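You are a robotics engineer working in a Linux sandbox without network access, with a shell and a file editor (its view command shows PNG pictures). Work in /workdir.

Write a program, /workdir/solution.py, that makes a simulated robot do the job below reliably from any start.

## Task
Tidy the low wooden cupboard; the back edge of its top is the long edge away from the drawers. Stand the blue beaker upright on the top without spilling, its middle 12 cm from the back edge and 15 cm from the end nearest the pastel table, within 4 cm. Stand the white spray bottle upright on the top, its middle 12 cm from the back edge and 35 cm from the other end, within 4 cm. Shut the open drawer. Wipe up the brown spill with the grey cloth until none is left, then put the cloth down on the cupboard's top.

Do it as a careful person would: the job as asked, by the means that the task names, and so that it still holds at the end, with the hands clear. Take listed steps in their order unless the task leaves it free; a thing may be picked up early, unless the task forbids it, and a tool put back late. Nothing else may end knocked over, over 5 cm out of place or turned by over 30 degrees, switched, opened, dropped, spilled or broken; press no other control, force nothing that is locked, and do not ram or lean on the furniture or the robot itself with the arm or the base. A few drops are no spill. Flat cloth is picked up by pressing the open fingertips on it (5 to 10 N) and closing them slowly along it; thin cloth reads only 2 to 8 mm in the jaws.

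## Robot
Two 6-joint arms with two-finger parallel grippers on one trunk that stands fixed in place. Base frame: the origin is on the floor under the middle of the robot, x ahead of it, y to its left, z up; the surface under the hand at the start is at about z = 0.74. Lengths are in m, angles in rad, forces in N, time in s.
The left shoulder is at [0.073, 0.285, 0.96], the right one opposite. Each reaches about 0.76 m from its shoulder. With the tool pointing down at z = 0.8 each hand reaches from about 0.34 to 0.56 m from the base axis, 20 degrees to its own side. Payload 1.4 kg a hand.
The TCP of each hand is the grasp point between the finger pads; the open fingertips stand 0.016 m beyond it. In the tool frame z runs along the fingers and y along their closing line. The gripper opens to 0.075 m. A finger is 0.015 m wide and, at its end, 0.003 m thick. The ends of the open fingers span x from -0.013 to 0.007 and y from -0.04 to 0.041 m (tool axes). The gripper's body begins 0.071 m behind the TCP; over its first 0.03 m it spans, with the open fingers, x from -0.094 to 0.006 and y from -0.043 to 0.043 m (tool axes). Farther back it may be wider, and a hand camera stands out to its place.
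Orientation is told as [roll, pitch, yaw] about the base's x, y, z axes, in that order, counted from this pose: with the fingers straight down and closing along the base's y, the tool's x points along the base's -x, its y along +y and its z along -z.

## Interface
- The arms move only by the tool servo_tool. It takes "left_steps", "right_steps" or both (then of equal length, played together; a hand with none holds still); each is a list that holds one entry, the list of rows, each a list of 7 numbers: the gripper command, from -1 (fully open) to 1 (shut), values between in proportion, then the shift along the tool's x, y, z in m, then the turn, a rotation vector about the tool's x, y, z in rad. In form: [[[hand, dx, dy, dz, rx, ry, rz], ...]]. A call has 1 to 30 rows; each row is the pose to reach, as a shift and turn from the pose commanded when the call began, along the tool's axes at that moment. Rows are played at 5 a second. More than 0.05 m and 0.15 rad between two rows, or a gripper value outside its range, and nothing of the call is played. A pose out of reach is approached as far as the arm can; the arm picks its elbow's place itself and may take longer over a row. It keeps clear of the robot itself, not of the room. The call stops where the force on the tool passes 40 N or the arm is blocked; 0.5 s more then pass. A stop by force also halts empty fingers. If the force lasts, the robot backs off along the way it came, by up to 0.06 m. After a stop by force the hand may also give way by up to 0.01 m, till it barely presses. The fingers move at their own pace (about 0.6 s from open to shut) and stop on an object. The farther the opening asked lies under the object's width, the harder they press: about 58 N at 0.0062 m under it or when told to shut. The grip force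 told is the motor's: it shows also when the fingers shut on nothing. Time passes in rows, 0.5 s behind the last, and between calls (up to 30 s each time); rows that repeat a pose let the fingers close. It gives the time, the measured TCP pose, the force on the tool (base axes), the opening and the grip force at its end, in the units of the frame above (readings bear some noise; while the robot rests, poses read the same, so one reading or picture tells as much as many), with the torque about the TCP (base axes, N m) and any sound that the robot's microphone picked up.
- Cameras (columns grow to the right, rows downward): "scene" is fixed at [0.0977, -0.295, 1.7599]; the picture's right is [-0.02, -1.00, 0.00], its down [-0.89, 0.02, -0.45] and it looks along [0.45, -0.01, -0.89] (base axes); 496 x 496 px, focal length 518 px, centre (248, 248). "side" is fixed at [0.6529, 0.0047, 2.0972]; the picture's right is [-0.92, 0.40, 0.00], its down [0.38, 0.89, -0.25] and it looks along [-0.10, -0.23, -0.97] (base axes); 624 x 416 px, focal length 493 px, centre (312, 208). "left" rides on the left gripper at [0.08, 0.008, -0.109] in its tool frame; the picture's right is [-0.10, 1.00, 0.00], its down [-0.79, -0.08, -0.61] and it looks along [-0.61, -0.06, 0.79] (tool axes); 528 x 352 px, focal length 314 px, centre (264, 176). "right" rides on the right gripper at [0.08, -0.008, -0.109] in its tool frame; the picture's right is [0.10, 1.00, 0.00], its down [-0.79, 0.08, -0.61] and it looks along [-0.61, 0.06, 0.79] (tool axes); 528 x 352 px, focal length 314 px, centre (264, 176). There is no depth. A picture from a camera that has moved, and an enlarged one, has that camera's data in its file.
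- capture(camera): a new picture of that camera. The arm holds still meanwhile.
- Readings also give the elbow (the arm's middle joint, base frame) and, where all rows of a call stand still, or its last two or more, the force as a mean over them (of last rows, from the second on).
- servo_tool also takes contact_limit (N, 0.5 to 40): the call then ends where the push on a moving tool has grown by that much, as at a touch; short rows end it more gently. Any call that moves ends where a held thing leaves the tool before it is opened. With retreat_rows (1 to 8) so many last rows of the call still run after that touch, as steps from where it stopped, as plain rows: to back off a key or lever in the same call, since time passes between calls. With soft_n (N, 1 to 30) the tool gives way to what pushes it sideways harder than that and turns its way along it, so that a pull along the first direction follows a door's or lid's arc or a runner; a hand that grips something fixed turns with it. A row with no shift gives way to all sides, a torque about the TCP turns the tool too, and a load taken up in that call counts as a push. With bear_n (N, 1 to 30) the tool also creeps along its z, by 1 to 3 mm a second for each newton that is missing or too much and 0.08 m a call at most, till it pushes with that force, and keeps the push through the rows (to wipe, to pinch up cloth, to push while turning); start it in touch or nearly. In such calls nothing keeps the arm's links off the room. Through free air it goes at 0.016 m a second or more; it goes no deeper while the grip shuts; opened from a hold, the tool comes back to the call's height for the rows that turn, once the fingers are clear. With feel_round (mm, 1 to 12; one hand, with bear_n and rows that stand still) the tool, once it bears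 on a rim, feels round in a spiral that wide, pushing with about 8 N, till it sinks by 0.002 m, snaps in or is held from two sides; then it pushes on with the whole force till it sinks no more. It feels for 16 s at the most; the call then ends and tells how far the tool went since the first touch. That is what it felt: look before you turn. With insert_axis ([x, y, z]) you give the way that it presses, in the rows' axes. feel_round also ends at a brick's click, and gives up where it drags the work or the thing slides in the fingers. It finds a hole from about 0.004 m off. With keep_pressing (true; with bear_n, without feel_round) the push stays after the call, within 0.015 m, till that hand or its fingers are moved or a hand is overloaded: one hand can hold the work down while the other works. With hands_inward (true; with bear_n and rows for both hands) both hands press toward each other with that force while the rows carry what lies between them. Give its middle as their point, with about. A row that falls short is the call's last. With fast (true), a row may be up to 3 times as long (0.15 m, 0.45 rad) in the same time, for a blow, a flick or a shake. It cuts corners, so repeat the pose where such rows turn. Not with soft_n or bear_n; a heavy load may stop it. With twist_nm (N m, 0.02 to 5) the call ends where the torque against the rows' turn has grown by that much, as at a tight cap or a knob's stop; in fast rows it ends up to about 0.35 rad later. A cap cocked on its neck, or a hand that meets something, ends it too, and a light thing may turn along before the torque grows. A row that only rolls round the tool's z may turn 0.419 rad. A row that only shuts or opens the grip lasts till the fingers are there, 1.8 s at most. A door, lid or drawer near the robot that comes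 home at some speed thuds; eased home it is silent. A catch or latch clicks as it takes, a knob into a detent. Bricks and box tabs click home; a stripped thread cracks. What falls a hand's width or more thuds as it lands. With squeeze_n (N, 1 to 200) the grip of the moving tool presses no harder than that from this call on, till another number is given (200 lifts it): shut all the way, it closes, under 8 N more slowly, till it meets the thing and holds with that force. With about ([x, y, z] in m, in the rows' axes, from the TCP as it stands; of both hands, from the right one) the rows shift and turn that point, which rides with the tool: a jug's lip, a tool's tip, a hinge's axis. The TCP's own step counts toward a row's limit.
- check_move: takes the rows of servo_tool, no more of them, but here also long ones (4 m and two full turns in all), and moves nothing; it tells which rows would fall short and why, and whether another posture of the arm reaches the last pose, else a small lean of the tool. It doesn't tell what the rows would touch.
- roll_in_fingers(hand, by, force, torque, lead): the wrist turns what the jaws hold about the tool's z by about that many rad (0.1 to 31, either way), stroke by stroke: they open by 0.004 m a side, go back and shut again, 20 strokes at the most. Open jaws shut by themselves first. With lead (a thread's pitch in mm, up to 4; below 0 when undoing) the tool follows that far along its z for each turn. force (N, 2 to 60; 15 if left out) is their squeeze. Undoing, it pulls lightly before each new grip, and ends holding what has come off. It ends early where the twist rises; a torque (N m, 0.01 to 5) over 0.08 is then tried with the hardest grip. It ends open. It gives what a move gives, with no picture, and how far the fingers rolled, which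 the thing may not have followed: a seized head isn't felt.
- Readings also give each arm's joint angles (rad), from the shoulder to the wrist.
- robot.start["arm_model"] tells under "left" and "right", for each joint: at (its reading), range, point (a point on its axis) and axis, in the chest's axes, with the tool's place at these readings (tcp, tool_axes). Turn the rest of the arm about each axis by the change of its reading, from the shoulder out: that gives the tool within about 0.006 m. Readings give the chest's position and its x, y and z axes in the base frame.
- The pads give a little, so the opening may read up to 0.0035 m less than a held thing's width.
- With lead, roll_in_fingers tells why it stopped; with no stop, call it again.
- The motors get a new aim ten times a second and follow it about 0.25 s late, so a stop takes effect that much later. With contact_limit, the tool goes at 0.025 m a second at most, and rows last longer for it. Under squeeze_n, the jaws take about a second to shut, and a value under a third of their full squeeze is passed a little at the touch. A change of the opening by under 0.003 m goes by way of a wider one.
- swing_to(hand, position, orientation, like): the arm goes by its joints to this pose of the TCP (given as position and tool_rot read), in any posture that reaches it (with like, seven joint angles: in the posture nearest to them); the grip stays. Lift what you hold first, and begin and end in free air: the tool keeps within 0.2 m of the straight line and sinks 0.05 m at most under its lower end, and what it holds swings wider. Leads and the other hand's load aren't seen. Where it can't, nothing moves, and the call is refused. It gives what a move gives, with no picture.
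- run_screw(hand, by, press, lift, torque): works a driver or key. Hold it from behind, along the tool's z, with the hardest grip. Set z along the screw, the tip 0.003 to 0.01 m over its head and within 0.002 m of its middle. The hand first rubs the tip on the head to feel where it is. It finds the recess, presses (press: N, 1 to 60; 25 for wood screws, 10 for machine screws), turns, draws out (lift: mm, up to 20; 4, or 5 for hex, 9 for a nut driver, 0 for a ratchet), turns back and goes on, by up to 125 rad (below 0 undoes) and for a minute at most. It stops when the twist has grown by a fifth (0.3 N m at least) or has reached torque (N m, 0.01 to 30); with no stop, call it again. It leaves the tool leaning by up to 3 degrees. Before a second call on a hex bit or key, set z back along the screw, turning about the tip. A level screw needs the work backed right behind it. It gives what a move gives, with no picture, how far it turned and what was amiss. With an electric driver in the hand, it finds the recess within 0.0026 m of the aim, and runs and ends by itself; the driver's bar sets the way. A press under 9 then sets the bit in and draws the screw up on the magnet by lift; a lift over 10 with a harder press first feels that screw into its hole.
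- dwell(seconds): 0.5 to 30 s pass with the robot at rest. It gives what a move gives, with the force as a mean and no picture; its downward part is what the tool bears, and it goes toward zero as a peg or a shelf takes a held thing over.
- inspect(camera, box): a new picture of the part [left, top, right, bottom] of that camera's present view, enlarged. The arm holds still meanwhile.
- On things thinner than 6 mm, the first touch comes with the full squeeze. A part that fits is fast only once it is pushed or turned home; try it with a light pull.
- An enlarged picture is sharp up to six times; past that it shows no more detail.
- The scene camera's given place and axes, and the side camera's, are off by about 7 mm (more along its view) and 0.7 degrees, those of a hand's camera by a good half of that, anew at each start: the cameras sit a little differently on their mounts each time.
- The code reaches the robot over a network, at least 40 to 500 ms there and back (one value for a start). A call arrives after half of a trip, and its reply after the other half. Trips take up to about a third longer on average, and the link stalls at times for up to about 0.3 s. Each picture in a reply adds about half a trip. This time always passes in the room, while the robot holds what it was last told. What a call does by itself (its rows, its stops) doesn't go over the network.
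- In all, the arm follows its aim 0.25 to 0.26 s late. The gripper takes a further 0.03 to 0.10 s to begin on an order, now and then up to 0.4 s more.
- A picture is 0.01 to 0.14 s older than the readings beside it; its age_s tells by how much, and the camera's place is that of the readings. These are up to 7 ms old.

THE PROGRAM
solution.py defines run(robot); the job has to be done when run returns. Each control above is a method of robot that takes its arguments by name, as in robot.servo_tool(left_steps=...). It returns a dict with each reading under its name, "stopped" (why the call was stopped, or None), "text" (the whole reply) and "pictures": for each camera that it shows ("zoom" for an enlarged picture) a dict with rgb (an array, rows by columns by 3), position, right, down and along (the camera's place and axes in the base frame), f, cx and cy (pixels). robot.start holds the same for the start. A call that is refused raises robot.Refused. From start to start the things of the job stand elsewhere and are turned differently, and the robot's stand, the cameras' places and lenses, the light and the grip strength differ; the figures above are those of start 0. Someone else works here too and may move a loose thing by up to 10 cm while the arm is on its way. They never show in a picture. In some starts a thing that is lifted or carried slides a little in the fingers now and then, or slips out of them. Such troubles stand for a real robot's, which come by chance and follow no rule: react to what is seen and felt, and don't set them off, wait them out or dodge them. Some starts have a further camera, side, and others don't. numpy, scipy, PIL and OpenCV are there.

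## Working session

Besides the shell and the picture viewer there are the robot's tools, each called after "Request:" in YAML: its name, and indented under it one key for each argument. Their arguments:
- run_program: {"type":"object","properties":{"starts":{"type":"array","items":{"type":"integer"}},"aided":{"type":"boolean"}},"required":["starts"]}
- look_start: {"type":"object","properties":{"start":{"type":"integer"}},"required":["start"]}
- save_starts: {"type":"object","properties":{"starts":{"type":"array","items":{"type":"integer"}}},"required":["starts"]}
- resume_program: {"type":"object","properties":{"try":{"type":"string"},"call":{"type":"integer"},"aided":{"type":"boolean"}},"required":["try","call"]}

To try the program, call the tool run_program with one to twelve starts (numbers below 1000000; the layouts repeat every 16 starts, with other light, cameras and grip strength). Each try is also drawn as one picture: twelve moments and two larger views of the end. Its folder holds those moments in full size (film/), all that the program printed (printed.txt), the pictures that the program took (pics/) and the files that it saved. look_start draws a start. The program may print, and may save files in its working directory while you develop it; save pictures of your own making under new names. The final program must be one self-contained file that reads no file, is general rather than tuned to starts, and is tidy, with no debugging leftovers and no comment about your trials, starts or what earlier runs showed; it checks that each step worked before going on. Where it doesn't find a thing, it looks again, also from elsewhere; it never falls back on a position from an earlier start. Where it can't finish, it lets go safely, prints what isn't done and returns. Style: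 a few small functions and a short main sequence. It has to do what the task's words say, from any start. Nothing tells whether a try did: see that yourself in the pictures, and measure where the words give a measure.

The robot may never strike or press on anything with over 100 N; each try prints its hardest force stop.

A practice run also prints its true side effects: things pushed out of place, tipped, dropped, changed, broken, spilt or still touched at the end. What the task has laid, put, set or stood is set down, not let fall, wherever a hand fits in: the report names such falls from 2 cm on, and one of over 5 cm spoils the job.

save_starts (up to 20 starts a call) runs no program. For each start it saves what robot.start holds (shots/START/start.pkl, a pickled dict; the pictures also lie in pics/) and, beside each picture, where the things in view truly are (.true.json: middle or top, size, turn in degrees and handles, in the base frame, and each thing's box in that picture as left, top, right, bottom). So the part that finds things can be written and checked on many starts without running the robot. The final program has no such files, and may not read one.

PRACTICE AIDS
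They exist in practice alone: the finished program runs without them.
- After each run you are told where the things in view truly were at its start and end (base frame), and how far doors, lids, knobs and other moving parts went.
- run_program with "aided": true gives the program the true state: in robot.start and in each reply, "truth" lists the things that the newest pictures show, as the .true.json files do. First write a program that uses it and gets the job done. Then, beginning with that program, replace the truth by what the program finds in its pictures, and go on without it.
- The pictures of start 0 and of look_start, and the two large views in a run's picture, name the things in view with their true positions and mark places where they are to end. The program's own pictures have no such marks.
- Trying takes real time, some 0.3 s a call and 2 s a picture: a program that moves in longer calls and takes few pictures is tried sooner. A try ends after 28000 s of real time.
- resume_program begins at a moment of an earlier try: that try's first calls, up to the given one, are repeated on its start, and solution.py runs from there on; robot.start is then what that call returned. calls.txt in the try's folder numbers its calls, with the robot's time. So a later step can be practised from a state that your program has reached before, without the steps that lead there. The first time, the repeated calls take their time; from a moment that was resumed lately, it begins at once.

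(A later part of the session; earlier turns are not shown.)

```bash
cd /workdir/dev; cat p1_model.py p2_arm.py
```

```text
"""Tidy the low cupboard: stand the beaker and the spray bottle at their places, shut the drawer, wipe up the spill.

Things are found by fitting their shapes to the pictures. Moves are planned with a model of the soft arms.
Each step is repeated until a fresh picture shows it done; see STEPS and run at the end.
"""
from collections import namedtuple
from functools import partial
from itertools import product

import cv2
import numpy as np
from scipy.spatial.transform import Rotation

UP = np.array([0.0, 0.0, 1.0])
TOP = 0.74                                    # height of the cupboard's top
END, BACK, FRONT = 0.45, 0.235, -0.235        # its edges in its own frame: x to the right, y to the back
DRAWER_HIGH = 0.48                            # height of the drawer's upper edge


class Trouble(Exception):
    """A step did not work out."""


# ---------------------------------------------------------------- poses (4 x 4, base frame)

def pose(position, yaw=0.0):
    return tool_pose(position, yaw, np.pi)


def tool_pose(position, yaw, tilt, roll=0.0):
    """The fingers lean out from straight down by tilt, toward the heading yaw."""
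    angles = np.stack(np.broadcast_arrays(yaw, np.pi - tilt, roll), -1)
    result = np.tile(np.eye(4), angles.shape[:-1] + (1, 1))
    result[..., :3, :3] = Rotation.from_euler('ZYZ', angles).as_matrix()
    result[..., :3, 3] = position
    return result


def place(frame, points):
    origin = frame[:3, 3] if frame.ndim == 2 else frame[:, None, :3, 3]
    return np.asarray(points, float) @ frame[..., :3, :3].swapaxes(-1, -2) + origin


def local(frame, points):
    return (np.asarray(points, float) - frame[:3, 3]) @ frame[:3, :3]


def shifted(frame, shift):
    result = frame.copy()
    result[..., :3, 3] += shift
    return result


def turned(frame, pivot, spins):
    """A frame turned about a point by each of the rotation vectors."""
    result = pose(pivot, np.zeros(len(spins)))
    result[:, :3, :3] = Rotation.from_rotvec(spins).as_matrix()
    return result @ shifted(frame, -pivot)


def apart(one, other):
    return np.linalg.norm(one[:3, 3] - other[:3, 3])


def heading(angle):
    return np.stack([np.cos(angle), np.sin(angle), 0 * angle], -1)


def bearing(vector):
    return np.arctan2(vector[1], vector[0])


def between(start, end):
    """Closely spaced poses on the straight way from start to end."""
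    shift = end[:3, 3] - start[:3, 3]
    spin = Rotation.from_matrix(end[:3, :3] @ start[:3, :3].T).as_rotvec()
    count = int(max(np.linalg.norm(shift) / 0.004, np.linalg.norm(spin) / 0.015)) + 2
    parts = np.linspace(0, 1, count)[:, None]
    way = np.tile(start, (count, 1, 1))
    way[:, :3, :3] = Rotation.from_rotvec(parts * spin).as_matrix() @ start[:3, :3]
    way[:, :3, 3] += parts * shift
    return way


def through(*corners):
    return np.concatenate([between(a, b) for a, b in zip(corners, corners[1:])])


# ---------------------------------------------------------------- the arm's model
# A posture is (yaw, shoulder, elbow, wrist pitch, wrist bend, roll), alike for both arms.

SHOULDER = {'left': np.array([0.06, 0.3, 0.96]), 'right': np.array([0.06, -0.3, 0.96])}
HUB, UPPER, FORE, KINK, WRIST, HAND, CRANK = 0.02, 0.264, 0.2522, 0.2402, 0.074, 0.1663, 0.044
LOWEST = np.array([-2.5, -1.45, KINK + 0.2, -1.48, -1.45, -1.98])
HIGHEST = np.array([2.5, 2.0, 2.95, 1.48, 1.45, 1.98])
STIFFNESS = np.array([80.0, 80.0, 80.0, 10.0, 10.0, 10.0])    # N m per rad
BODY_BALLS = np.array([[-0.044, 0, -0.125, 0.034], [-0.085, 0, -0.09, 0.022], [0.085, 0, -0.117, 0.02],
                       [0.05, 0, -0.118, 0.012], [0.015, 0, -0.118, 0.012]]
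                      + [[x, y, -0.075, 0.017] for x in (-0.008, -0.044, -0.08) for y in (-0.03, 0, 0.03)])
FINGER_BALLS = np.array([[0, 0.002, 0.01, 0.007], [-0.002, 0.004, -0.008, 0.009], [-0.016, 0.004, -0.008, 0.009],
                         [-0.004, 0.009, -0.03, 0.012], [-0.036, 0.009, -0.03, 0.012], [-0.007, 0.014, -0.053, 0.015],
                         [-0.044, 0.014, -0.053, 0.015], [-0.08, 0.008, -0.055, 0.013]])


def forward(side, postures):
    """The tool poses of postures, and balls (x, y, z, radius) that cover the arm's links."""
    yaw, shoulder, elbow, pitch, bend, roll = np.atleast_2d(postures).T[..., None]
    out, across = heading(yaw[:, 0]), heading(yaw[:, 0] + np.pi / 2)

    def link(angle):
        return np.sin(angle) * out + np.cos(angle) * UP

    root = SHOULDER[side] + HUB * out
    knee = root + UPPER * link(shoulder)
    wrist = knee + FORE * link(shoulder + elbow - KINK)
    along, under = link(shoulder + elbow + pitch), link(shoulder + elbow + pitch + np.pi / 2)
    centre = wrist + WRIST * along
    z = np.cos(bend) * along + np.sin(bend) * across
    x = np.cos(roll) * under + np.sin(roll) * np.cross(z, under)
    tools = np.tile(np.eye(4), (len(z), 1, 1))
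    tools[:, :3] = np.stack([x, np.cross(z, x), z, centre + HAND * z + CRANK * x], -1)
    bracket = knee + 0.06 * link(shoulder + elbow - np.pi / 2)
    balls = [(root + t * (knee - root), 0.035) for t in (0.5, 0.75)] + [(knee, 0.05)]
    balls += [(bracket + t * (wrist - bracket), 0.042) for t in np.linspace(0, 1, 6)]
    balls += [(centre, 0.04), (centre - 0.055 * under, 0.04)]
    return tools, np.stack([np.column_stack([c, np.full(len(c), r)]) for c, r in balls], 1)


def inverse(side, tools):
    """The postures for tool poses; for those out of reach, the elbow is stretched."""
    x, _, z, position = np.reshape(tools, (-1, 4, 4))[:, :3].transpose(2, 0, 1)
    centre = position - HAND * z - CRANK * x - SHOULDER[side]
    yaw = bearing(centre.T)
    out, across = heading(yaw), heading(yaw + np.pi / 2)
    lean = (np.arctan2((z * out).sum(1), z[:, 2]) + 1) % (2 * np.pi) - 1
    far, high = (centre * out).sum(1) - HUB - WRIST * np.sin(lean), centre[:, 2] - WRIST * np.cos(lean)
    cosine = (far ** 2 + high ** 2 - UPPER ** 2 - FORE ** 2) / (2 * UPPER * FORE)
    fold = np.arccos(np.clip(cosine, -1, 1))
    shoulder = np.arctan2(far, high) - np.arctan2(FORE * np.sin(fold), UPPER + FORE * cosine)
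    under = np.cos(lean)[:, None] * out - np.sin(lean)[:, None] * UP
    roll = np.arctan2((x * np.cross(z, under)).sum(1), (x * under).sum(1))
    bend = np.arcsin(np.clip((z * across).sum(1), -1, 1))
    return np.column_stack([yaw, shoulder, fold + KINK, lean - shoulder - fold - KINK, bend, roll])


def slack(postures):
    """How far the nearest joint is from its limit."""
    return np.minimum(postures - LOWEST, HIGHEST - postures).min(-1)


def outreach(postures):
    """How far the wrist lies ahead of the shoulder's upright axis; near that axis the arm does not follow its rows."""
    _, shoulder, elbow, pitch, _, _ = postures.T
    return HUB + UPPER * np.sin(shoulder) + FORE * np.sin(shoulder + elbow - KINK) + WRIST * np.sin(shoulder + elbow + pitch)


def jacobian(side, postures):
    tips = np.stack([forward(side, postures + 1e-4 * joint)[0][:, :3, 3] for joint in np.eye(7, 6)], -1)
    return (tips[..., :-1] - tips[..., -1:]) / 1e-4


def give(side, postures, force):
    """How far the soft joints yield to a force on the tool."""
    return np.asarray(force, float) @ jacobian(side, postures) / STIFFNESS


def hardness(side, postures, direction):
    """The force per metre with which the tool resists a shift in this direction."""
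    levers = jacobian(side, postures)
    return np.linalg.norm(np.linalg.inv(levers / STIFFNESS @ levers.swapaxes(1, 2) + 1e-7 * np.eye(3)) @ direction, axis=1)


def arm_balls(side, postures, gap, fingers=True):
    """Balls that cover the arm and its hand, for each posture."""
    tools, links = forward(side, postures)
    finger = FINGER_BALLS[FINGER_BALLS[:, 2] < (1 if fingers else -0.05)] + [0, gap / 2, 0, 0]
    hand = np.tile(np.vstack([BODY_BALLS, finger, finger * [1, -1, 1, 1]]), (len(tools), 1, 1))
    hand[..., :3] = hand[..., :3] @ tools[:, :3, :3].transpose(0, 2, 1) + tools[:, None, :3, 3]
    return np.concatenate([links, hand], 1)


# ---------------------------------------------------------------- keeping clear
# An obstacle is (frame, lowest corner, highest corner).

ROOMY = 0.055                                 # the clearance that a travelling arm keeps where it can
TRUNK = [(np.eye(4), (-0.08, -0.425, 0.805), (0.17, 0.425, 0.855)),
         (np.eye(4), (-0.09, -0.09, 0.0), (0.09, 0.09, 0.81)),
         (np.eye(4), (-0.075, -0.04, 0.85), (0.005, 0.04, 1.6))]


def furniture(top, drawer):
    """The cupboard with its handles and drawer, and the bounds of the free room around it."""
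    high = DRAWER_HIGH - TOP
    return [(top, (-END, FRONT, -TOP), (END, BACK, 0)),
            (top, (-0.055, FRONT - 0.048, -0.22), (0.055, FRONT, -0.04)),
            (top, (-END, FRONT - drawer, -TOP), (END, FRONT, high)),
            (top, (-0.095, FRONT - drawer - 0.048, -0.37), (0.095, FRONT, -0.35)),
            (top, (-2, -2, -TOP), (-END - 0.2, 2, 2)),
            (top, (-2, BACK + 0.2, -TOP), (2, 2, 2)),
            (top, (END + 0.15, -2, -TOP), (2, 2, 0.2))]


def clearance(balls, obstacles):
    """For each posture's balls, the least distance to any obstacle."""
    least = np.full(balls.shape[:-1], np.inf)
    for frame, low, high in obstacles:
        points = local(frame, balls[..., :3])
        outside = np.maximum(low - points, points - high)
        least = np.minimum(least, np.linalg.norm(np.maximum(outside, 0), axis=-1) + np.minimum(outside.max(-1), 0))
    return (least - balls[..., 3]).min(-1)


def sweep(start, end, step=0.05):
    return np.linspace(start, end, int(np.abs(end - start).max() / step) + 2)


def eased(posture, room, rng):
    """Postures that lead from this one straight out of a tight place; room gives each ball's clearance."""
    way = [posture]
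    while len(way) < 20 and room(way[-1]).min() < ROOMY:
        tries = np.clip(way[-1] + rng.normal(0, 0.012, (300, 6)), LOWEST, HIGHEST)
        way.append(tries[np.argsort(np.exp(-room(tries) / 0.01).sum(1))[:30]].mean(0))
    return way


def route(start, end, roomy, rng):
    """Corner postures of a free way from start to end: two trees grow toward each other, content with ever less room."""
    trees = ([[start]], [[end]])
    target = end
    for turn in range(2000):
        tips, free = [], partial(roomy, share=np.interp(turn, (300, 1500), (1, 0.25)))
        for tree in trees if turn % 2 else trees[::-1]:
            branch = min(tree, key=lambda b: np.abs(b[-1] - target).sum())
            line = sweep(branch[-1], target)
            target = line[max(np.argmin(np.append(free(line), False)) - 1, 0)]
            tips.append(branch + [target])
            tree.append(tips[-1])
        if np.allclose(tips[0][-1], tips[1][-1]):
            first, second = tips if turn % 2 else tips[::-1]
            return shortened(first + second[::-1], free)
        target = np.clip(rng.uniform(-0.3, 1.3) * (end - start) + start + rng.normal(0, 0.7, 6), LOWEST + 0.1, HIGHEST - 0.1)
    raise Trouble('no free way for the arm')


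def shortened(corners, free):
    line = np.concatenate([sweep(a, b, 0.2) for a, b in zip(corners, corners[1:])])
    kept = [0]
    while kept[-1] < len(line) - 1:
        ends = range(len(line) - 1, kept[-1] + 1, -1)
        kept.append(next((k for k in ends if free(sweep(line[kept[-1]], line[k])).all()), kept[-1] + 1))
    return line[kept]


# ---------------------------------------------------------------- moving

OPEN = 0.075
TIP = np.array([0.007, 0.0, 0.016])           # the fingers' foremost corner, in the tool's frame


class Cell:
    """The robot, its newest readings, and what is known of the room."""

    def __init__(self, robot):
        self.robot, self.reply = robot, robot.start
        self.rng = np.random.default_rng(0)
        self.top, self.things = None, {}
        self.scene_mounting = {}              # the scene camera's place and axes, corrected by how the top shows
        self.drawer, self.pushes, self.latched = 0.0, 0, False
        self.spill = self.stains = self.cloth_place = None
        self.arms = [Arm(self, side) for side in SHOULDER]

    def picture(self, camera):
        picture = self.robot.capture(camera=camera)['pictures'][camera]
        note(self, camera, picture, self.reply)  #DBG
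        if camera == 'scene':
            picture = {**picture, **self.scene_mounting}
        return hand_balanced(picture) if camera in SHOULDER else balanced(picture, self.top)

    def boxes(self, but=None):
        return [(frame, *bounds(name)) for name, frame in self.things.items() if name != but]


class Arm:
    """One arm. Its joints are soft, so it is told to go beyond where it shall be."""

    def __init__(self, cell, side):
        self.cell, self.side, self.gap, self.parked = cell, side, OPEN, False
        self.told, self.trim = self.posture, np.zeros(6)
        self.offset = np.zeros(3)             # from where the scene camera sees a place to where this arm reads it
        self.aim = self.told  #DBG

    def reading(self, name):
        return self.cell.reply[f'{self.side}_{name}']

    @property
    def tool(self):
        result = pose(self.reading('position'))
        result[:3, :3] = Rotation.from_euler('xyz', self.reading('tool_rot')).as_matrix() * [-1, 1, -1]
        return result

    @property
    def posture(self):
        joints, sign = self.reading('joint angles'), 1 if self.side == 'right' else -1
        return np.array([sign * joints[0], joints[1], joints[3], joints[4], sign * (np.pi / 2 - joints[5]), sign * joints[6]])

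    def as_read(self, boxes):
        return [(shifted(frame, self.offset), low, high) for frame, low, high in boxes]

    def obstacles(self, but=None):
        cell = self.cell
        other = next(arm for arm in cell.arms if arm is not self)
        frame = pose(SHOULDER[other.side], other.posture[0])
        centres = local(frame, arm_balls(other.side, other.posture, OPEN)[0, :, :3])
        room = self.as_read(cell.boxes(but) + furniture(cell.top, cell.drawer))
        return room + TRUNK + [(frame, centres.min(0) - 0.05, centres.max(0) + 0.05)]

    def send(self, rows, gaps):
        """Command up to 30 postures in one call; False if the robot stopped on the way."""
        steps = np.linalg.inv(forward(self.side, self.told)[0]) @ forward(self.side, rows)[0]
        table = np.column_stack([np.clip(1 - 2 * np.broadcast_to(gaps, len(rows)) / OPEN, -1, 1), steps[:, :3, 3],
                                 Rotation.from_matrix(steps[:, :3, :3]).as_rotvec()])
        self.cell.reply = self.cell.robot.servo_tool(**{self.side + '_steps': [table.tolist()]})
        self.show(self.told, rows, self.aim, '')  #DBG
        self.told = self.posture if self.cell.reply['stopped'] else rows[-1]
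        return not self.cell.reply['stopped']

    def play(self, postures, step=0.03, force=(0, 0, 0)):
        """Go through postures that begin with the present one; False if the robot stopped on the way."""
        self.aim = postures[-1]  #DBG
        told = postures + self.trim + give(self.side, postures, force)
        told = thinned(self.side, told + np.linspace(1, 0, len(told))[:, None] * (self.told - told[0]), step)
        return all(self.send(told[first:first + 30], self.gap) for first in range(0, len(told), 30))

    def stroke(self, start, *legs, force=np.zeros(3), gaps=None):
        """One call of legs (pose, force to exert, rows); the aim leads the hand by what the joints yield."""
        rows = []
        for end, push, count in legs:
            way = between(start, end)
            for part in np.arange(1, count + 1) / count:
                posture = inverse(self.side, way[round(part * (len(way) - 1))])
                rows.append((posture + self.trim + give(self.side, posture, force + part * (push - force)))[0])
            start, force = end, push
        self.aim = posture[0]  #DBG
        return self.send(np.array(rows), self.gap if gaps is None else gaps)

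    def follow(self, postures, step=0.03):
        """Go through postures in free air, and check that the hand has arrived."""
        if not self.play(postures, step) or apart(self.tool, forward(self.side, postures[-1])[0][0]) > 0.06:
            raise Trouble(f'the {self.side} arm was held up')

    def move(self, *corners, step=0.02):
        self.follow(inverse(self.side, through(self.tool, *corners)), step)

    def settle(self, target, within=0.003, step=0.02):
        """Move to a pose, and make up for how far the joints stay behind."""
        for attempt in range(4):
            if apart(self.tool, target) > within:
                self.trim += 0.8 * bool(attempt) * (inverse(self.side, target)[0] - self.posture)
                self.move(target, step=step)

    def relax(self):
        """Stop pushing."""
        self.play(inverse(self.side, between(self.tool, self.tool)))

    def press(self, way, direction, limit):
        """Follow a way, pushing harder where held up, until the force passes the limit; True if a catch clicks first."""
        depth, force = way[:, :3, 3] @ direction, 0
        while force <= limit:
            before = self.tool[:3, 3] @ direction
            aim = way[min(np.searchsorted(depth, before + 0.012), len(way) - 1)]
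            self.play(inverse(self.side, between(self.tool, aim)), 0.008, force * direction)
            if 'click' in str(self.cell.reply.get('heard')):
                return True
            if 'leant' in self.cell.reply['text']:
                raise Trouble(f'the {self.side} arm leans on something')
            if self.tool[:3, 3] @ direction - before < 0.004:
                force += 3
        return False

    def rub(self, target, force):
        """Slide to a pose, pressing down, and make up for how far friction holds the hand back."""
        for attempt in range(2):
            missing = (target - self.tool)[:3, 3] * (1, 1, 0)
            if np.linalg.norm(missing) > 0.008:
                way, ahead = between(self.tool, shifted(target, attempt * missing)), missing / np.linalg.norm(missing)
                share = np.interp(ahead @ target[:3, 2], (0.2, 0.45), (1, 0.4))    # fingers that point ahead dig in
                self.play(inverse(self.side, way), 0.02, share * force * (0.4 * ahead - UP))

    def grip(self, gap):
        self.gap = gap
        self.send([self.told], gap)

    def unjam(self):
        """Swing back a joint that has been pushed to its end, where the arm follows no rows."""
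        tool = forward(self.side, np.clip(self.posture, LOWEST, HIGHEST))[0][0]
        angles = Rotation.from_matrix(tool[:3, :3] * [-1, 1, -1]).as_euler('xyz')
        self.cell.reply = self.cell.robot.swing_to(hand=self.side, position=tool[:3, 3].tolist(), orientation=angles.tolist(),
                                                   like=self.reading('joint angles'))
        say('UNJAM', self.posture)  #DBG

    def travel(self, goal, gap=OPEN):
        """Go to a posture, well clear of everything."""
        if slack(self.posture) < -0.05:
            self.unjam()
        self.gap, self.parked = gap, False
        obstacles, rng = self.obstacles(), self.cell.rng

        def room(postures):
            return clearance(arm_balls(self.side, postures, gap)[:, :, None], obstacles)

        leave, arrive = (eased(end, room, rng) for end in (self.posture, goal))
        ends = np.array([leave[-1], arrive[-1]])
        tight, folded = room(ends).min(1) - 0.003, min(*outreach(ends) - 0.01, 0.1)

        def roomy(postures, share):
            gone = np.abs(postures[:, None] - ends).max(-1)
            needed = np.minimum(share * (tight + 0.06 * np.maximum(gone - 0.15, 0)).min(1), ROOMY)
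            return (room(postures).min(1) > needed) & (outreach(postures) > folded)

        corners = [*leave, *route(*ends, roomy, rng), *arrive[::-1]]
        self.told, self.trim = self.posture, np.zeros(6)
        self.follow(np.concatenate([sweep(a, b, 0.005) for a, b in zip(corners, corners[1:])]))

    def show(self, before, rows, goal, tag):  #DBG
        r = self.cell.reply  #DBG
        err = (1000 * (self.tool[:3, 3] - forward(self.side, goal)[0][0, :3, 3])).round()  #DBG
        MOVES.append((self.side, before, np.array(rows), goal, self.posture, None, self.reading('force'), self.reading('moment'), r['stopped']))  #DBG
        say('   ', self.side[0], len(rows), 't', r['time'], self.reading('position'), 'err', err, 'F', self.reading('force'), 'gap', self.reading('finger_gap'), 'q', self.posture.round(2), 'lag', (1000 * (self.posture - rows[-1])).round(), tag or '', r['stopped'] or '', [l for l in r['text'].split('\n') if not l.startswith(('left_', 'right_', 'chest', 'time', 'left joints', 'right joints'))] or '')  #DBG


def thinned(side, postures, step):
    """Evenly spread postures of a dense way, no farther apart than a row may be."""
    way = forward(side, postures)[0]
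    shifts = np.linalg.norm(np.diff(way[:, :3, 3], axis=0), axis=1)
    turns = Rotation.from_matrix(way[1:, :3, :3] @ way[:-1, :3, :3].transpose(0, 2, 1)).magnitude()
    length = np.append(0, np.cumsum(np.maximum(shifts, 0.3 * turns) / step + 1e-9))
    marks = np.linspace(0, length[-1], int(length[-1]) + 2)[1:]
    return np.column_stack([np.interp(marks, length, joint) for joint in postures.T])


def best(value, low, high, rng, count=400, rounds=8):
    """The highest value and its parameters between low and high: sampled, then narrowed down."""
    tried = rng.uniform(low, high, (4 * count, len(low)))
    values = value(tried)
    for spread in np.geomspace(0.1, 0.004, rounds):
        order = np.argsort(-values)[:max(count // 15, 10)]
        base, one, other = tried[rng.choice(order, (3, count))]
        fresh = np.clip(base + 0.6 * (one - other) + rng.normal(0, spread, base.shape) * np.subtract(high, low), low, high)
        tried, values = np.vstack([tried[order], fresh]), np.append(values[order], value(fresh))
    return values.max(), tried[values.argmax()]


def way_room(side, ways, gap, obstacles, fingers=True):
    """For each way (poses in a row), the least clearance along it; far below zero where it is out of reach."""
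    postures = inverse(side, ways).reshape(len(ways), -1, 6)
    room = slack(postures).min(1)
    room[np.abs(np.diff(postures, axis=1)).max((1, 2), initial=0) > 1.2] = -9
    good = room > 0
    room -= 1
    if good.any():
        balls = arm_balls(side, postures[good].reshape(-1, 6), gap, fingers)
        room[good] = clearance(balls, obstacles).reshape(good.sum(), -1).min(1)
    return room


def cramped(side, ways, gap, obstacles, margin):
    """For each way, how much nearer than the margin its poses come to the obstacles."""
    room = way_room(side, ways.reshape(-1, 1, 4, 4), gap, obstacles).reshape(len(ways), -1).min(1)
    return np.maximum(margin - room, 0)


def tip_at(position, yaw, tilt, roll=0.0):
    """The tool pose that has the fingers' foremost corner at this position."""
    result = tool_pose(position, yaw, tilt, roll)
    result[..., :3, 3] -= result[..., :3, :3] @ TIP
    return result
```

```bash
cd /workdir/dev; cat p3_see.py p4_look.py
```

```text
# ---------------------------------------------------------------- seeing
# A thing's shape is a list of convex parts (colour, corner points); the bottle's nozzle points along its x.

def rings(*levels):
    """Corner points of a round part; a level is (height, half length, half width)."""
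    around = heading(np.linspace(0, 2 * np.pi, 28, endpoint=False))
    return np.vstack([around * [long, wide, 0] + height * UP for height, long, wide in levels])


def slab(half, *profile):
    return np.array([[x, y, z] for x, z in profile for y in (-half, half)])


BODY = np.array([[0.0, 0.052, 0.028], [0.097, 0.0535, 0.029], [0.113, 0.05, 0.0273], [0.137, 0.038, 0.021],
                 [0.165, 0.0223, 0.0197], [0.184, 0.014, 0.0137], [0.21, 0.0135, 0.0135]])
TRIGGER = slab(0.006, (0.037, 0.202), (0.044, 0.202), (0.0465, 0.221), (0.04, 0.245), (0.032, 0.245))
HEEL = slab(0.012, (-0.041, 0.232), (-0.031, 0.226), (-0.018, 0.24), (-0.023, 0.268), (-0.033, 0.262))
SHAPES = {
    'beaker': [('blue', rings((0, 0.04, 0.04), (0.13, 0.0445, 0.0445)))],
    'bottle': [('white', rings(*pair)) for pair in zip(BODY, BODY[1:])] + [
        ('orange', rings((0.21, 0.0163, 0.0163), (0.228, 0.0163, 0.0163))),
        ('orange', rings((0.228, 0.01, 0.01), (0.24, 0.01, 0.01))),
        ('white', slab(0.012, (-0.023, 0.24), (0.01, 0.241), (0.043, 0.249), (0.043, 0.27), (-0.023, 0.268))),
        ('orange', slab(0.008, (0.043, 0.25), (0.0575, 0.25), (0.0575, 0.266), (0.043, 0.266))),
        ('orange', TRIGGER), ('white', HEEL)],
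    'sponge': [('green', slab(0.03, (-0.045, 0.008), (0.045, 0.008), (0.045, 0.03), (-0.045, 0.03)))]}
YAWS = {'beaker': [0.0], 'bottle': np.arange(16) * np.pi / 8, 'sponge': np.arange(8) * np.pi / 8}
TELLTALES = {'bottle': 'orange'}
CELL = 0.0015
FLAT = np.moveaxis(np.mgrid[-END:END:CELL, FRONT + 0.01:BACK:CELL, 0:1][..., 0], 0, -1)    # points all over the top


def bounds(name):
    points = np.vstack([points for _, points in SHAPES[name]])
    return points.min(0), points.max(0)


def grid(xs, ys, step):
    """Points of a level grid over these ranges."""
    return np.mgrid[xs[0]:xs[1]:step, ys[0]:ys[1]:step, 0:1].reshape(3, -1).T


def project(picture, points):
    seen = np.asarray(points) - picture['position']
    depth = np.maximum(seen @ picture['along'], 0.01)
    return np.stack([picture['cx'] - 0.5 + picture['f'] * (seen @ picture['right']) / depth,
                     picture['cy'] - 0.5 + picture['f'] * (seen @ picture['down']) / depth], -1)


def sample(picture, image, points):
    """An image's values where rows of points show in the picture; nan outside it."""
    return cv2.remap(image, np.float32(project(picture, points)), None, cv2.INTER_LINEAR, borderValue=[np.nan] * 3)


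def blur(image, pixels):
    return cv2.GaussianBlur(image, (0, 0), pixels)


def ramp(values, low, high):
    return np.clip((values - low) / (high - low), 0, 1)


def logs(picture):
    return np.log(blur(np.float32(picture['rgb']), 0.8) + 8)


def uncast(picture, reddish, yellowish):
    return {**picture, 'rgb': picture['rgb'] * np.exp([-reddish, 0, yellowish])}


def balanced(picture, top=None):
    """A fixed camera's picture rid of its colour cast, judged by the top's wood or, till that is found, by what is bright."""
    image = logs(picture)
    wood = image[image[..., 1] > np.percentile(image[..., 1], 75)] if top is None else sample(picture, image, place(top, FLAT))
    wood = wood[(wood.max(-1) < 5.53) & (wood[..., 1] > 4.2)]
    return uncast(picture, *np.percentile(-np.diff(wood), 65, axis=0) - (0.165, 0.25)) if len(wood) > 1000 else picture


def hand_balanced(picture):
    """A hand camera's picture rid of its colour cast, judged by the grey gripper along its lower edge."""
    edge = blur(logs(picture), 2)[-len(picture['rgb']) // 5:]
    tints = -np.diff(edge[edge[..., 1] >= np.percentile(edge[..., 1], 25)])
    return uncast(picture, *np.percentile(tints, 10, axis=0))


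def colours(picture):
    """For each colour, how much every pixel looks like it, from 0 to 1."""
    red, green, blue = logs(picture).transpose(2, 0, 1)
    lit = ramp(green, 3.2, 3.9)
    warm = red - green + 0.12 * ramp(green, 5.4, 5.55)    # in glare, red is the first to be cut off
    return {'wood': np.exp(-((warm - 0.16) / 0.13) ** 4 - ((green - blue - 0.26) / 0.17) ** 4) * ramp(green, 3.9, 4.8),
            'blue': ramp(green - red, -0.03, 0.12) * ramp(blue - green, -0.3, -0.12) * lit,
            'green': ramp(green - np.maximum(red, blue), 0.05, 0.25) * lit,
            'orange': ramp(red - blue, 0.5, 1.3) * ramp(red, 4.0, 4.9),
            'white': ramp(blue - np.abs(red - blue - 0.06), 3.9, 5.4)}


def outline(picture, shape, frame, spacing):
    """The colour edges that a thing shows: for each colour, points and their outward directions in its frame."""
    canvas, hulls = np.full(picture['rgb'].shape[:2], -1, np.float32), {}
    eye = local(frame, picture['position'])
    for part in np.argsort([-np.linalg.norm(points.mean(0) - eye) for _, points in shape]):
        pixels = np.int32(16 * project(picture, place(frame, shape[part][1])))
        hulls[part] = cv2.convexHull(pixels, returnPoints=False)[:, 0]
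        cv2.fillConvexPoly(canvas, pixels[hulls[part]], int(part), shift=4)
    names, edges = np.array([colour for colour, _ in shape] + ['']), {}
    pixel = np.linalg.norm(eye) / picture['f']
    for part, hull in hulls.items():
        loop = shape[part][1][np.append(hull, hull[0])]
        length = np.append(0, np.cumsum(np.linalg.norm(np.diff(loop, axis=0), axis=1)))
        marks = np.arange(0, length[-1], spacing)
        points, ahead = (np.column_stack([np.interp(marks + lead, length, axis) for axis in loop.T]) for lead in (0, 1e-5))
        out = np.cross(ahead - points, points - eye)
        out /= np.linalg.norm(out, axis=1, keepdims=True)
        sides = place(frame, [points - 2 * pixel * out, points + 2 * pixel * out])
        x, y = np.int32(project(picture, sides) + 0.5).transpose(2, 0, 1)
        inner, outer = np.int32(canvas[np.clip(y, 0, canvas.shape[0] - 1), np.clip(x, 0, canvas.shape[1] - 1)])
        within = ((x > 8) & (y > 8) & (x < canvas.shape[1] - 8) & (y < canvas.shape[0] - 8)).all(0)
        shown = within & (inner == part) & (names[outer] != names[part])
        edges.setdefault(shape[part][0], []).extend(np.stack([points, out], 1)[shown])
    return {colour: np.array(pairs) for colour, pairs in edges.items() if pairs}


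def contrast(picture, maps, edges, frames, rim, telltale=None):
    """For each frame, how much more the colours show a rim's width inside the edges than outside them.

    White in shade can be darker than what lies behind it, so its edges count either way.
    If a telltale colour is named, a frame counts for little unless that colour shows."""
    total, trust = np.zeros(len(frames)), 0.4 if telltale else 1
    for colour, pairs in edges.items():
        inner, outer = (sample(picture, maps[colour], place(frames, pairs[:, 0] + side * pairs[:, 1])) for side in (-rim, rim))
        step = np.nan_to_num(inner - outer)
        total += (np.maximum(step, -0.8 * step) if colour == 'white' else step).sum(1)
        if colour == telltale:
            trust += 0.6 * ramp(step.mean(1), 0, 0.15)
    return trust * total / max(sum(map(len, edges.values())), 30)


def softened(picture, maps, point, rim):
    pixels = 0.7 * rim * picture['f'] / np.linalg.norm(point - picture['position'])
    return {colour: blur(image, pixels) for colour, image in maps.items()}


def top_edges():
    """The top's back edge and ends, and the upright edges under its back corners: no wood lies beyond them."""
    lines = [((-END, BACK, 0), (END, BACK, 0), (0, 1, 0), 40)]
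    for side in (-1, 1):
        corner = (side * END, BACK, 0)
        lines += [(corner, (side * END, FRONT, 0), (side, 0, 0), 20), (corner, corner - 0.25 * UP, (0.7 * side, 0.7, 0), 10)]
    return {'wood': np.vstack([np.linspace((start, out), (end, out), count) for start, end, out, count in lines])}


def find_top(picture, rng):
    """The frame of the cupboard's top, which has its drawers toward the robot, and how well it fits."""
    face, maps = grid((-0.4, 0.4), (-0.2, 0.2), 0.08), colours(picture)
    found, span = np.array([0.4, 0.0, 0.0]), np.array([0.6, 1.0, 1.2])

    def frames(p):
        return pose(np.column_stack([p[:, :2], np.full(len(p), TOP)]), np.arctan2(p[:, 1], p[:, 0]) - np.pi / 2 + p[:, 2])

    def value(p):
        covered = np.nan_to_num(sample(picture, soft['wood'], place(frames(p), face))).mean(1)
        return contrast(picture, soft, top_edges(), frames(p), rim) + 20 * rim * covered

    for rim, count in ((0.03, 1500), (0.012, 500), (0.004, 200)):
        soft = softened(picture, maps, TOP * UP, rim)
        match, found = best(value, found - span, found + span, rng, count)
        span = np.array([4, 4, 6]) * rim
    return frames(found[None])[0], match


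def aligned(picture, top, span, rng):
    """A picture whose camera is slid along its view and turned by up to span till the top shows as known; else None."""
    maps, found, spans = colours(picture), np.zeros(4), np.array([span, span, span, 0.06])

    def value(p):
        frames = shifted(turned(top, picture['position'], p[:, :3]), -p[:, 3:] * picture['along'])
        return contrast(picture, soft, top_edges(), frames, rim) - 0.04 * ((p / spans) ** 2).sum(1)

    for rim, reach in ((0.012, spans), (0.004, spans / 4)):
        soft = softened(picture, maps, top[:3, 3], rim)
        match, found = best(value, found - reach, found + reach, rng)
    say('aligned', round(match, 2), np.degrees(found[:3]).round(1), found[3].round(3))  #DBG
    if match > 0.065:
        undo = Rotation.from_rotvec(-found[:3])
        axes = {axis: undo.apply(np.array(picture[axis])) for axis in ('right', 'down', 'along')}
        return {**picture, **axes, 'position': picture['position'] + found[3] * axes['along']}


def search(picture, name, top):
    """The frame on the cupboard's top in which a thing shows best, roughly."""
    soft, tried = softened(picture, colours(picture), top[:3, 3], 0.007), []
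    shifts = grid((-0.11, 0.11), (-0.12, 0.12), 0.008) @ top[:3, :3].T
    for middle in place(top, grid((-0.33, 0.34), (-0.12, 0.13), 0.22)):
        for yaw in YAWS[name]:
            frames = pose(middle + shifts, np.full(len(shifts), bearing(top[:3, 0]) + yaw))
            edges = outline(picture, SHAPES[name], pose(middle, bearing(top[:3, 0]) + yaw), 0.008)
            values = contrast(picture, soft, edges, frames, 0.007, TELLTALES.get(name))
            tried.append((values.max(), frames[values.argmax()]))
    return max(tried, key=lambda pair: pair[0])[1]


def fit(picture, name, frame, spans, rng, pivot):
    """The frame near this one (by spans of shift, and of turn about the pivot) that fits a picture, and how well."""
    maps, spans, found = colours(picture), np.array(spans) + 1e-9, np.zeros(6)

    def frames(p):
        return shifted(turned(frame, pivot, p[:, 3:]), p[:, :3])

    def value(p):
        return contrast(picture, soft, edges, frames(p), rim, TELLTALES.get(name)) - 0.01 * ((p / spans) ** 2).sum(1)

    for rim, reach in ((0.006, 1.0), (0.003, 0.6), (0.0015, 0.3), (0.0015, 0.15)):
        soft = softened(picture, maps, pivot, rim)
        edges = outline(picture, SHAPES[name], frames(found[None])[0], 0.002)
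        match, found = best(value, found - reach * spans, found + reach * spans, rng, 200, 14)
    return frames(found[None])[0], match


def drawer_gap(picture, top, share=0.18):
    """How far the drawer stands out, if its grey inside shows behind its wooden front along this share of it."""
    gaps, across = np.mgrid[0.03:0.25:0.002, -0.38:0.38:0.01]
    red, _, blue = logs(picture).transpose(2, 0, 1)
    rims = np.stack([across, FRONT - gaps, np.full_like(gaps, DRAWER_HIGH - TOP)], -1)
    inside, front = (sample(picture, red - blue, place(top, rims + (0, back, 0))) for back in (0.03, 0.01))
    edge = (ramp(np.nan_to_num(front - inside), 0, 0.5) * (inside < 0.35)).mean(1)
    say('drawer edge', edge.max(), gaps[edge.argmax(), 0])  #DBG
    if edge.max() > share:
        return gaps[edge.argmax(), 0]


def flat_view(picture, top, boxes):
    """The colours at the points of FLAT, against that of the wood; nan where one of the boxes stands in the way."""
    image = logs(picture)
    for frame, low, high in boxes:
        corners = place(frame, list(product(*zip(np.subtract(low, 0.015), np.add(high, 0.015)))))
        if ((corners - picture['position']) @ picture['along']).min() > 0.03:
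            cv2.fillConvexPoly(image, cv2.convexHull(np.int32(project(picture, corners))), [np.nan] * 3)
    view = sample(picture, image, place(top, FLAT))
    return view - np.nanmedian(view, (0, 1))


def patches(mask, least):
    """The parts of a mask over FLAT that are at least so many points wide."""
    return cv2.morphologyEx(np.uint8(mask), cv2.MORPH_OPEN, np.ones((least, least))) > 0


def grown(mask, margin):
    return cv2.dilate(np.uint8(mask), np.ones((2 * round(margin / CELL) + 1,) * 2)) > 0


def cloth_depth(view):
    """For each point of FLAT, how far it lies inside the grey cloth."""
    grey = (view[..., 0] - view[..., 2] < -0.18) & (view[..., 1] > -0.9)
    solid = cv2.morphologyEx(cv2.medianBlur(np.uint8(grey), 7), cv2.MORPH_CLOSE, np.ones((17, 17)))
    return CELL * cv2.distanceTransform(np.pad(solid, 1), cv2.DIST_L2, 5)[1:-1, 1:-1]


def puddle(view):
    """Which points of FLAT are browner and darker than the wood."""
    return patches((view[..., 0] - view[..., 2] > 0.22) & (view[..., 2] < -0.35), 7)


def stands_out(image, by):
    """Which points of FLAT exceed those close around them by so much; a soft shadow does not."""
    levels = np.uint8(np.clip(128 + 20 * np.nan_to_num(image) / by, 0, 255))
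    return patches(np.int16(levels) - cv2.medianBlur(levels, 21) >= 20, 3) & np.isfinite(image)


def stains(view):
    """Which points of FLAT are a little browner or much darker than the wood around them."""
    return stands_out(view[..., 0] - view[..., 2], 0.045) | stands_out(-view[..., 2], 0.3) | puddle(view)


# ---------------------------------------------------------------- looking

# Postures, but for the yaw.
FOLDED, HELD_OUT, LOOKOUT = (-0.75, 2.0, 0.75, 0, 0), (1.0, 1.6, -1.0, 0, 0), (-0.3, 1.7, 1.35, 0, 0)


def hidden(picture, balls, points):
    """For each posture's balls, the share of the points that they hide from a camera."""
    rays = points - picture['position']
    rays /= np.linalg.norm(rays, axis=1, keepdims=True)
    centres = balls[..., :3] - picture['position']
    misses = (centres ** 2).sum(-1)[..., None] - (centres @ rays.T) ** 2
    return (misses < (balls[..., 3:] + 0.02) ** 2).any(-2).mean(-1)


def park(cell):
    """Rest the arms, folded or else held out low, clear of everything and where they hide least from the scene camera."""
    points = np.vstack([place(cell.top, np.mgrid[-END:END:19j, FRONT:BACK:9j, 0:0.15:2j].reshape(3, -1).T),
                        *(place(frame, np.linspace(low, high, 60)) for frame, low, high in cell.boxes())])
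    postures = np.array([(yaw, *bends) for bends in (FOLDED, HELD_OUT) for yaw in np.linspace(-2.2, 2.2, 23)])
    for arm in cell.arms:
        if not arm.parked:
            balls = arm_balls(arm.side, postures, OPEN)
            cost = (hidden(cell.robot.start['pictures']['scene'], balls, points) + (clearance(balls, arm.obstacles()) < 0.06)
                    + 0.004 * np.abs(postures[:, 0] - arm.posture[0]) + 0.15 * (postures[:, 1] > 0))
            arm.travel(postures[cost.argmin()])
            arm.parked = True


def close_up(cell, points):
    """An enlarged picture of the part of the scene that shows these points."""
    picture = cell.robot.start['pictures']['scene']
    pixels, size = project(picture, points), picture['rgb'].shape[1::-1]
    box = [*np.clip(pixels.min(0), 0, np.subtract(size, 20)), *np.clip(pixels.max(0), 20, size)]
    reply = cell.robot.inspect(camera='scene', box=[int(edge) for edge in box])
    note(cell, 'zoom', reply['pictures']['zoom'], reply)  #DBG
    return {**reply['pictures']['zoom'], **cell.scene_mounting}


def views(cell):
    """Pictures of the cupboard's top from one place after another, each with how far its camera may be turned off."""
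    yield cell.picture('scene'), 0
    if 'side' in cell.robot.start['pictures']:
        yield cell.picture('side'), 0.025
    targets = place(cell.top, [(END - 0.15, 0, 0), (0.15 - END, 0, 0)])
    for arm, target in sorted(product(cell.arms, targets), key=lambda pair: np.linalg.norm(pair[1] - SHOULDER[pair[0].side])):
        posture = np.array([bearing(target - SHOULDER[arm.side]), *LOOKOUT])
        if slack(posture) > 0 and clearance(arm_balls(arm.side, posture, OPEN), arm.obstacles()) > 0.05:
            arm.travel(posture)
            picture = cell.picture(arm.side)
            park(cell)
            yield picture, 0.12


def find(cell, name, finder):
    """What the finder makes out in the first view that shows it."""
    for picture, span in views(cell):
        picture = aligned(picture, cell.top, span, cell.rng) if span else picture
        found = picture and finder(cell, picture)
        if found is not None:
            return found
    raise Trouble(f'the {name} is not to be seen')


def open_view(cell, picture):
    """The colours over the top, but for where the robot or a thing stands in the way."""
    balls = np.vstack([arm_balls(arm.side, arm.posture, OPEN)[0] for arm in cell.arms])
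    arms = [(pose(ball[:3]), [-0.7 * ball[3]] * 3, [0.7 * ball[3]] * 3) for ball in balls]
    return flat_view(picture, cell.top, cell.boxes() + TRUNK[:1] + arms)


def spot(cell, picture, name):
    """Note and return a thing's frame, if the picture shows it standing on the top."""
    rough = search(picture, name, cell.top)
    frame, match = fit(picture, name, rough, (0.015, 0.015, 0, 0, 0, 0.3), cell.rng, rough[:3, 3])
    say('spot', name, round(match, 2), local(cell.top, frame[:3, 3]))  #DBG
    if match > 0.12:
        cell.things[name] = frame
        return frame


def spot_all(cell, picture):
    for name in SHAPES:
        spot(cell, picture, name)


def survey(cell, picture):
    """Note where the cupboard, its drawer and the things on it are; True if the cupboard shows well."""
    top, match = find_top(balanced(picture), cell.rng)
    if match > 0.15 or cell.top is None:
        cell.top, picture = top, balanced(picture, top)
        cell.drawer = drawer_gap(picture, top) or cell.drawer
        spot_all(cell, picture)
    return match > 0.15


def sees_cupboard(cell):
    """Survey from the first place that shows the cupboard, and correct the scene camera by the size of its top."""
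    seen = any(survey(cell, picture) for picture, _ in views(cell))
    scene = aligned(cell.picture('scene'), cell.top, 0.025, cell.rng)
    if scene:
        cell.scene_mounting = {key: scene[key] for key in ('position', 'right', 'down', 'along')}
    return seen


def sight(arm, name, span):
    """A thing's frame as this arm reads places, from the hand's camera; the scene tells if the thing has been moved."""
    cell, known = arm.cell, arm.cell.things[name]
    spot(cell, cell.picture('scene'), name)
    picture = cell.picture(arm.side)
    for seen in [cell.things[name], known] if apart(cell.things[name], known) > 0.015 else [known]:
        frame = shifted(seen, arm.offset)
        pivot = frame[:3, 3] + GRASPS[name].height * UP
        fitted, match = fit(picture, name, frame, (span, span, span, 0.12, 0.12, 0.2), cell.rng, pivot)
        offset = arm.offset + place(fitted, local(frame, pivot)) - pivot
        say('sight', name, round(match, 2), offset - arm.offset, np.degrees(Rotation.from_matrix(fitted[:3, :3] @ frame[:3, :3].T).as_rotvec()).round(1), 'MOVED' * (seen is not known))  #DBG
        if match > 0.14 and np.linalg.norm(offset) < 0.065:
            cell.things[name], arm.offset = seen, offset
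            return shifted(seen, offset)
    raise Trouble(f'the {name} is not where it was')
```

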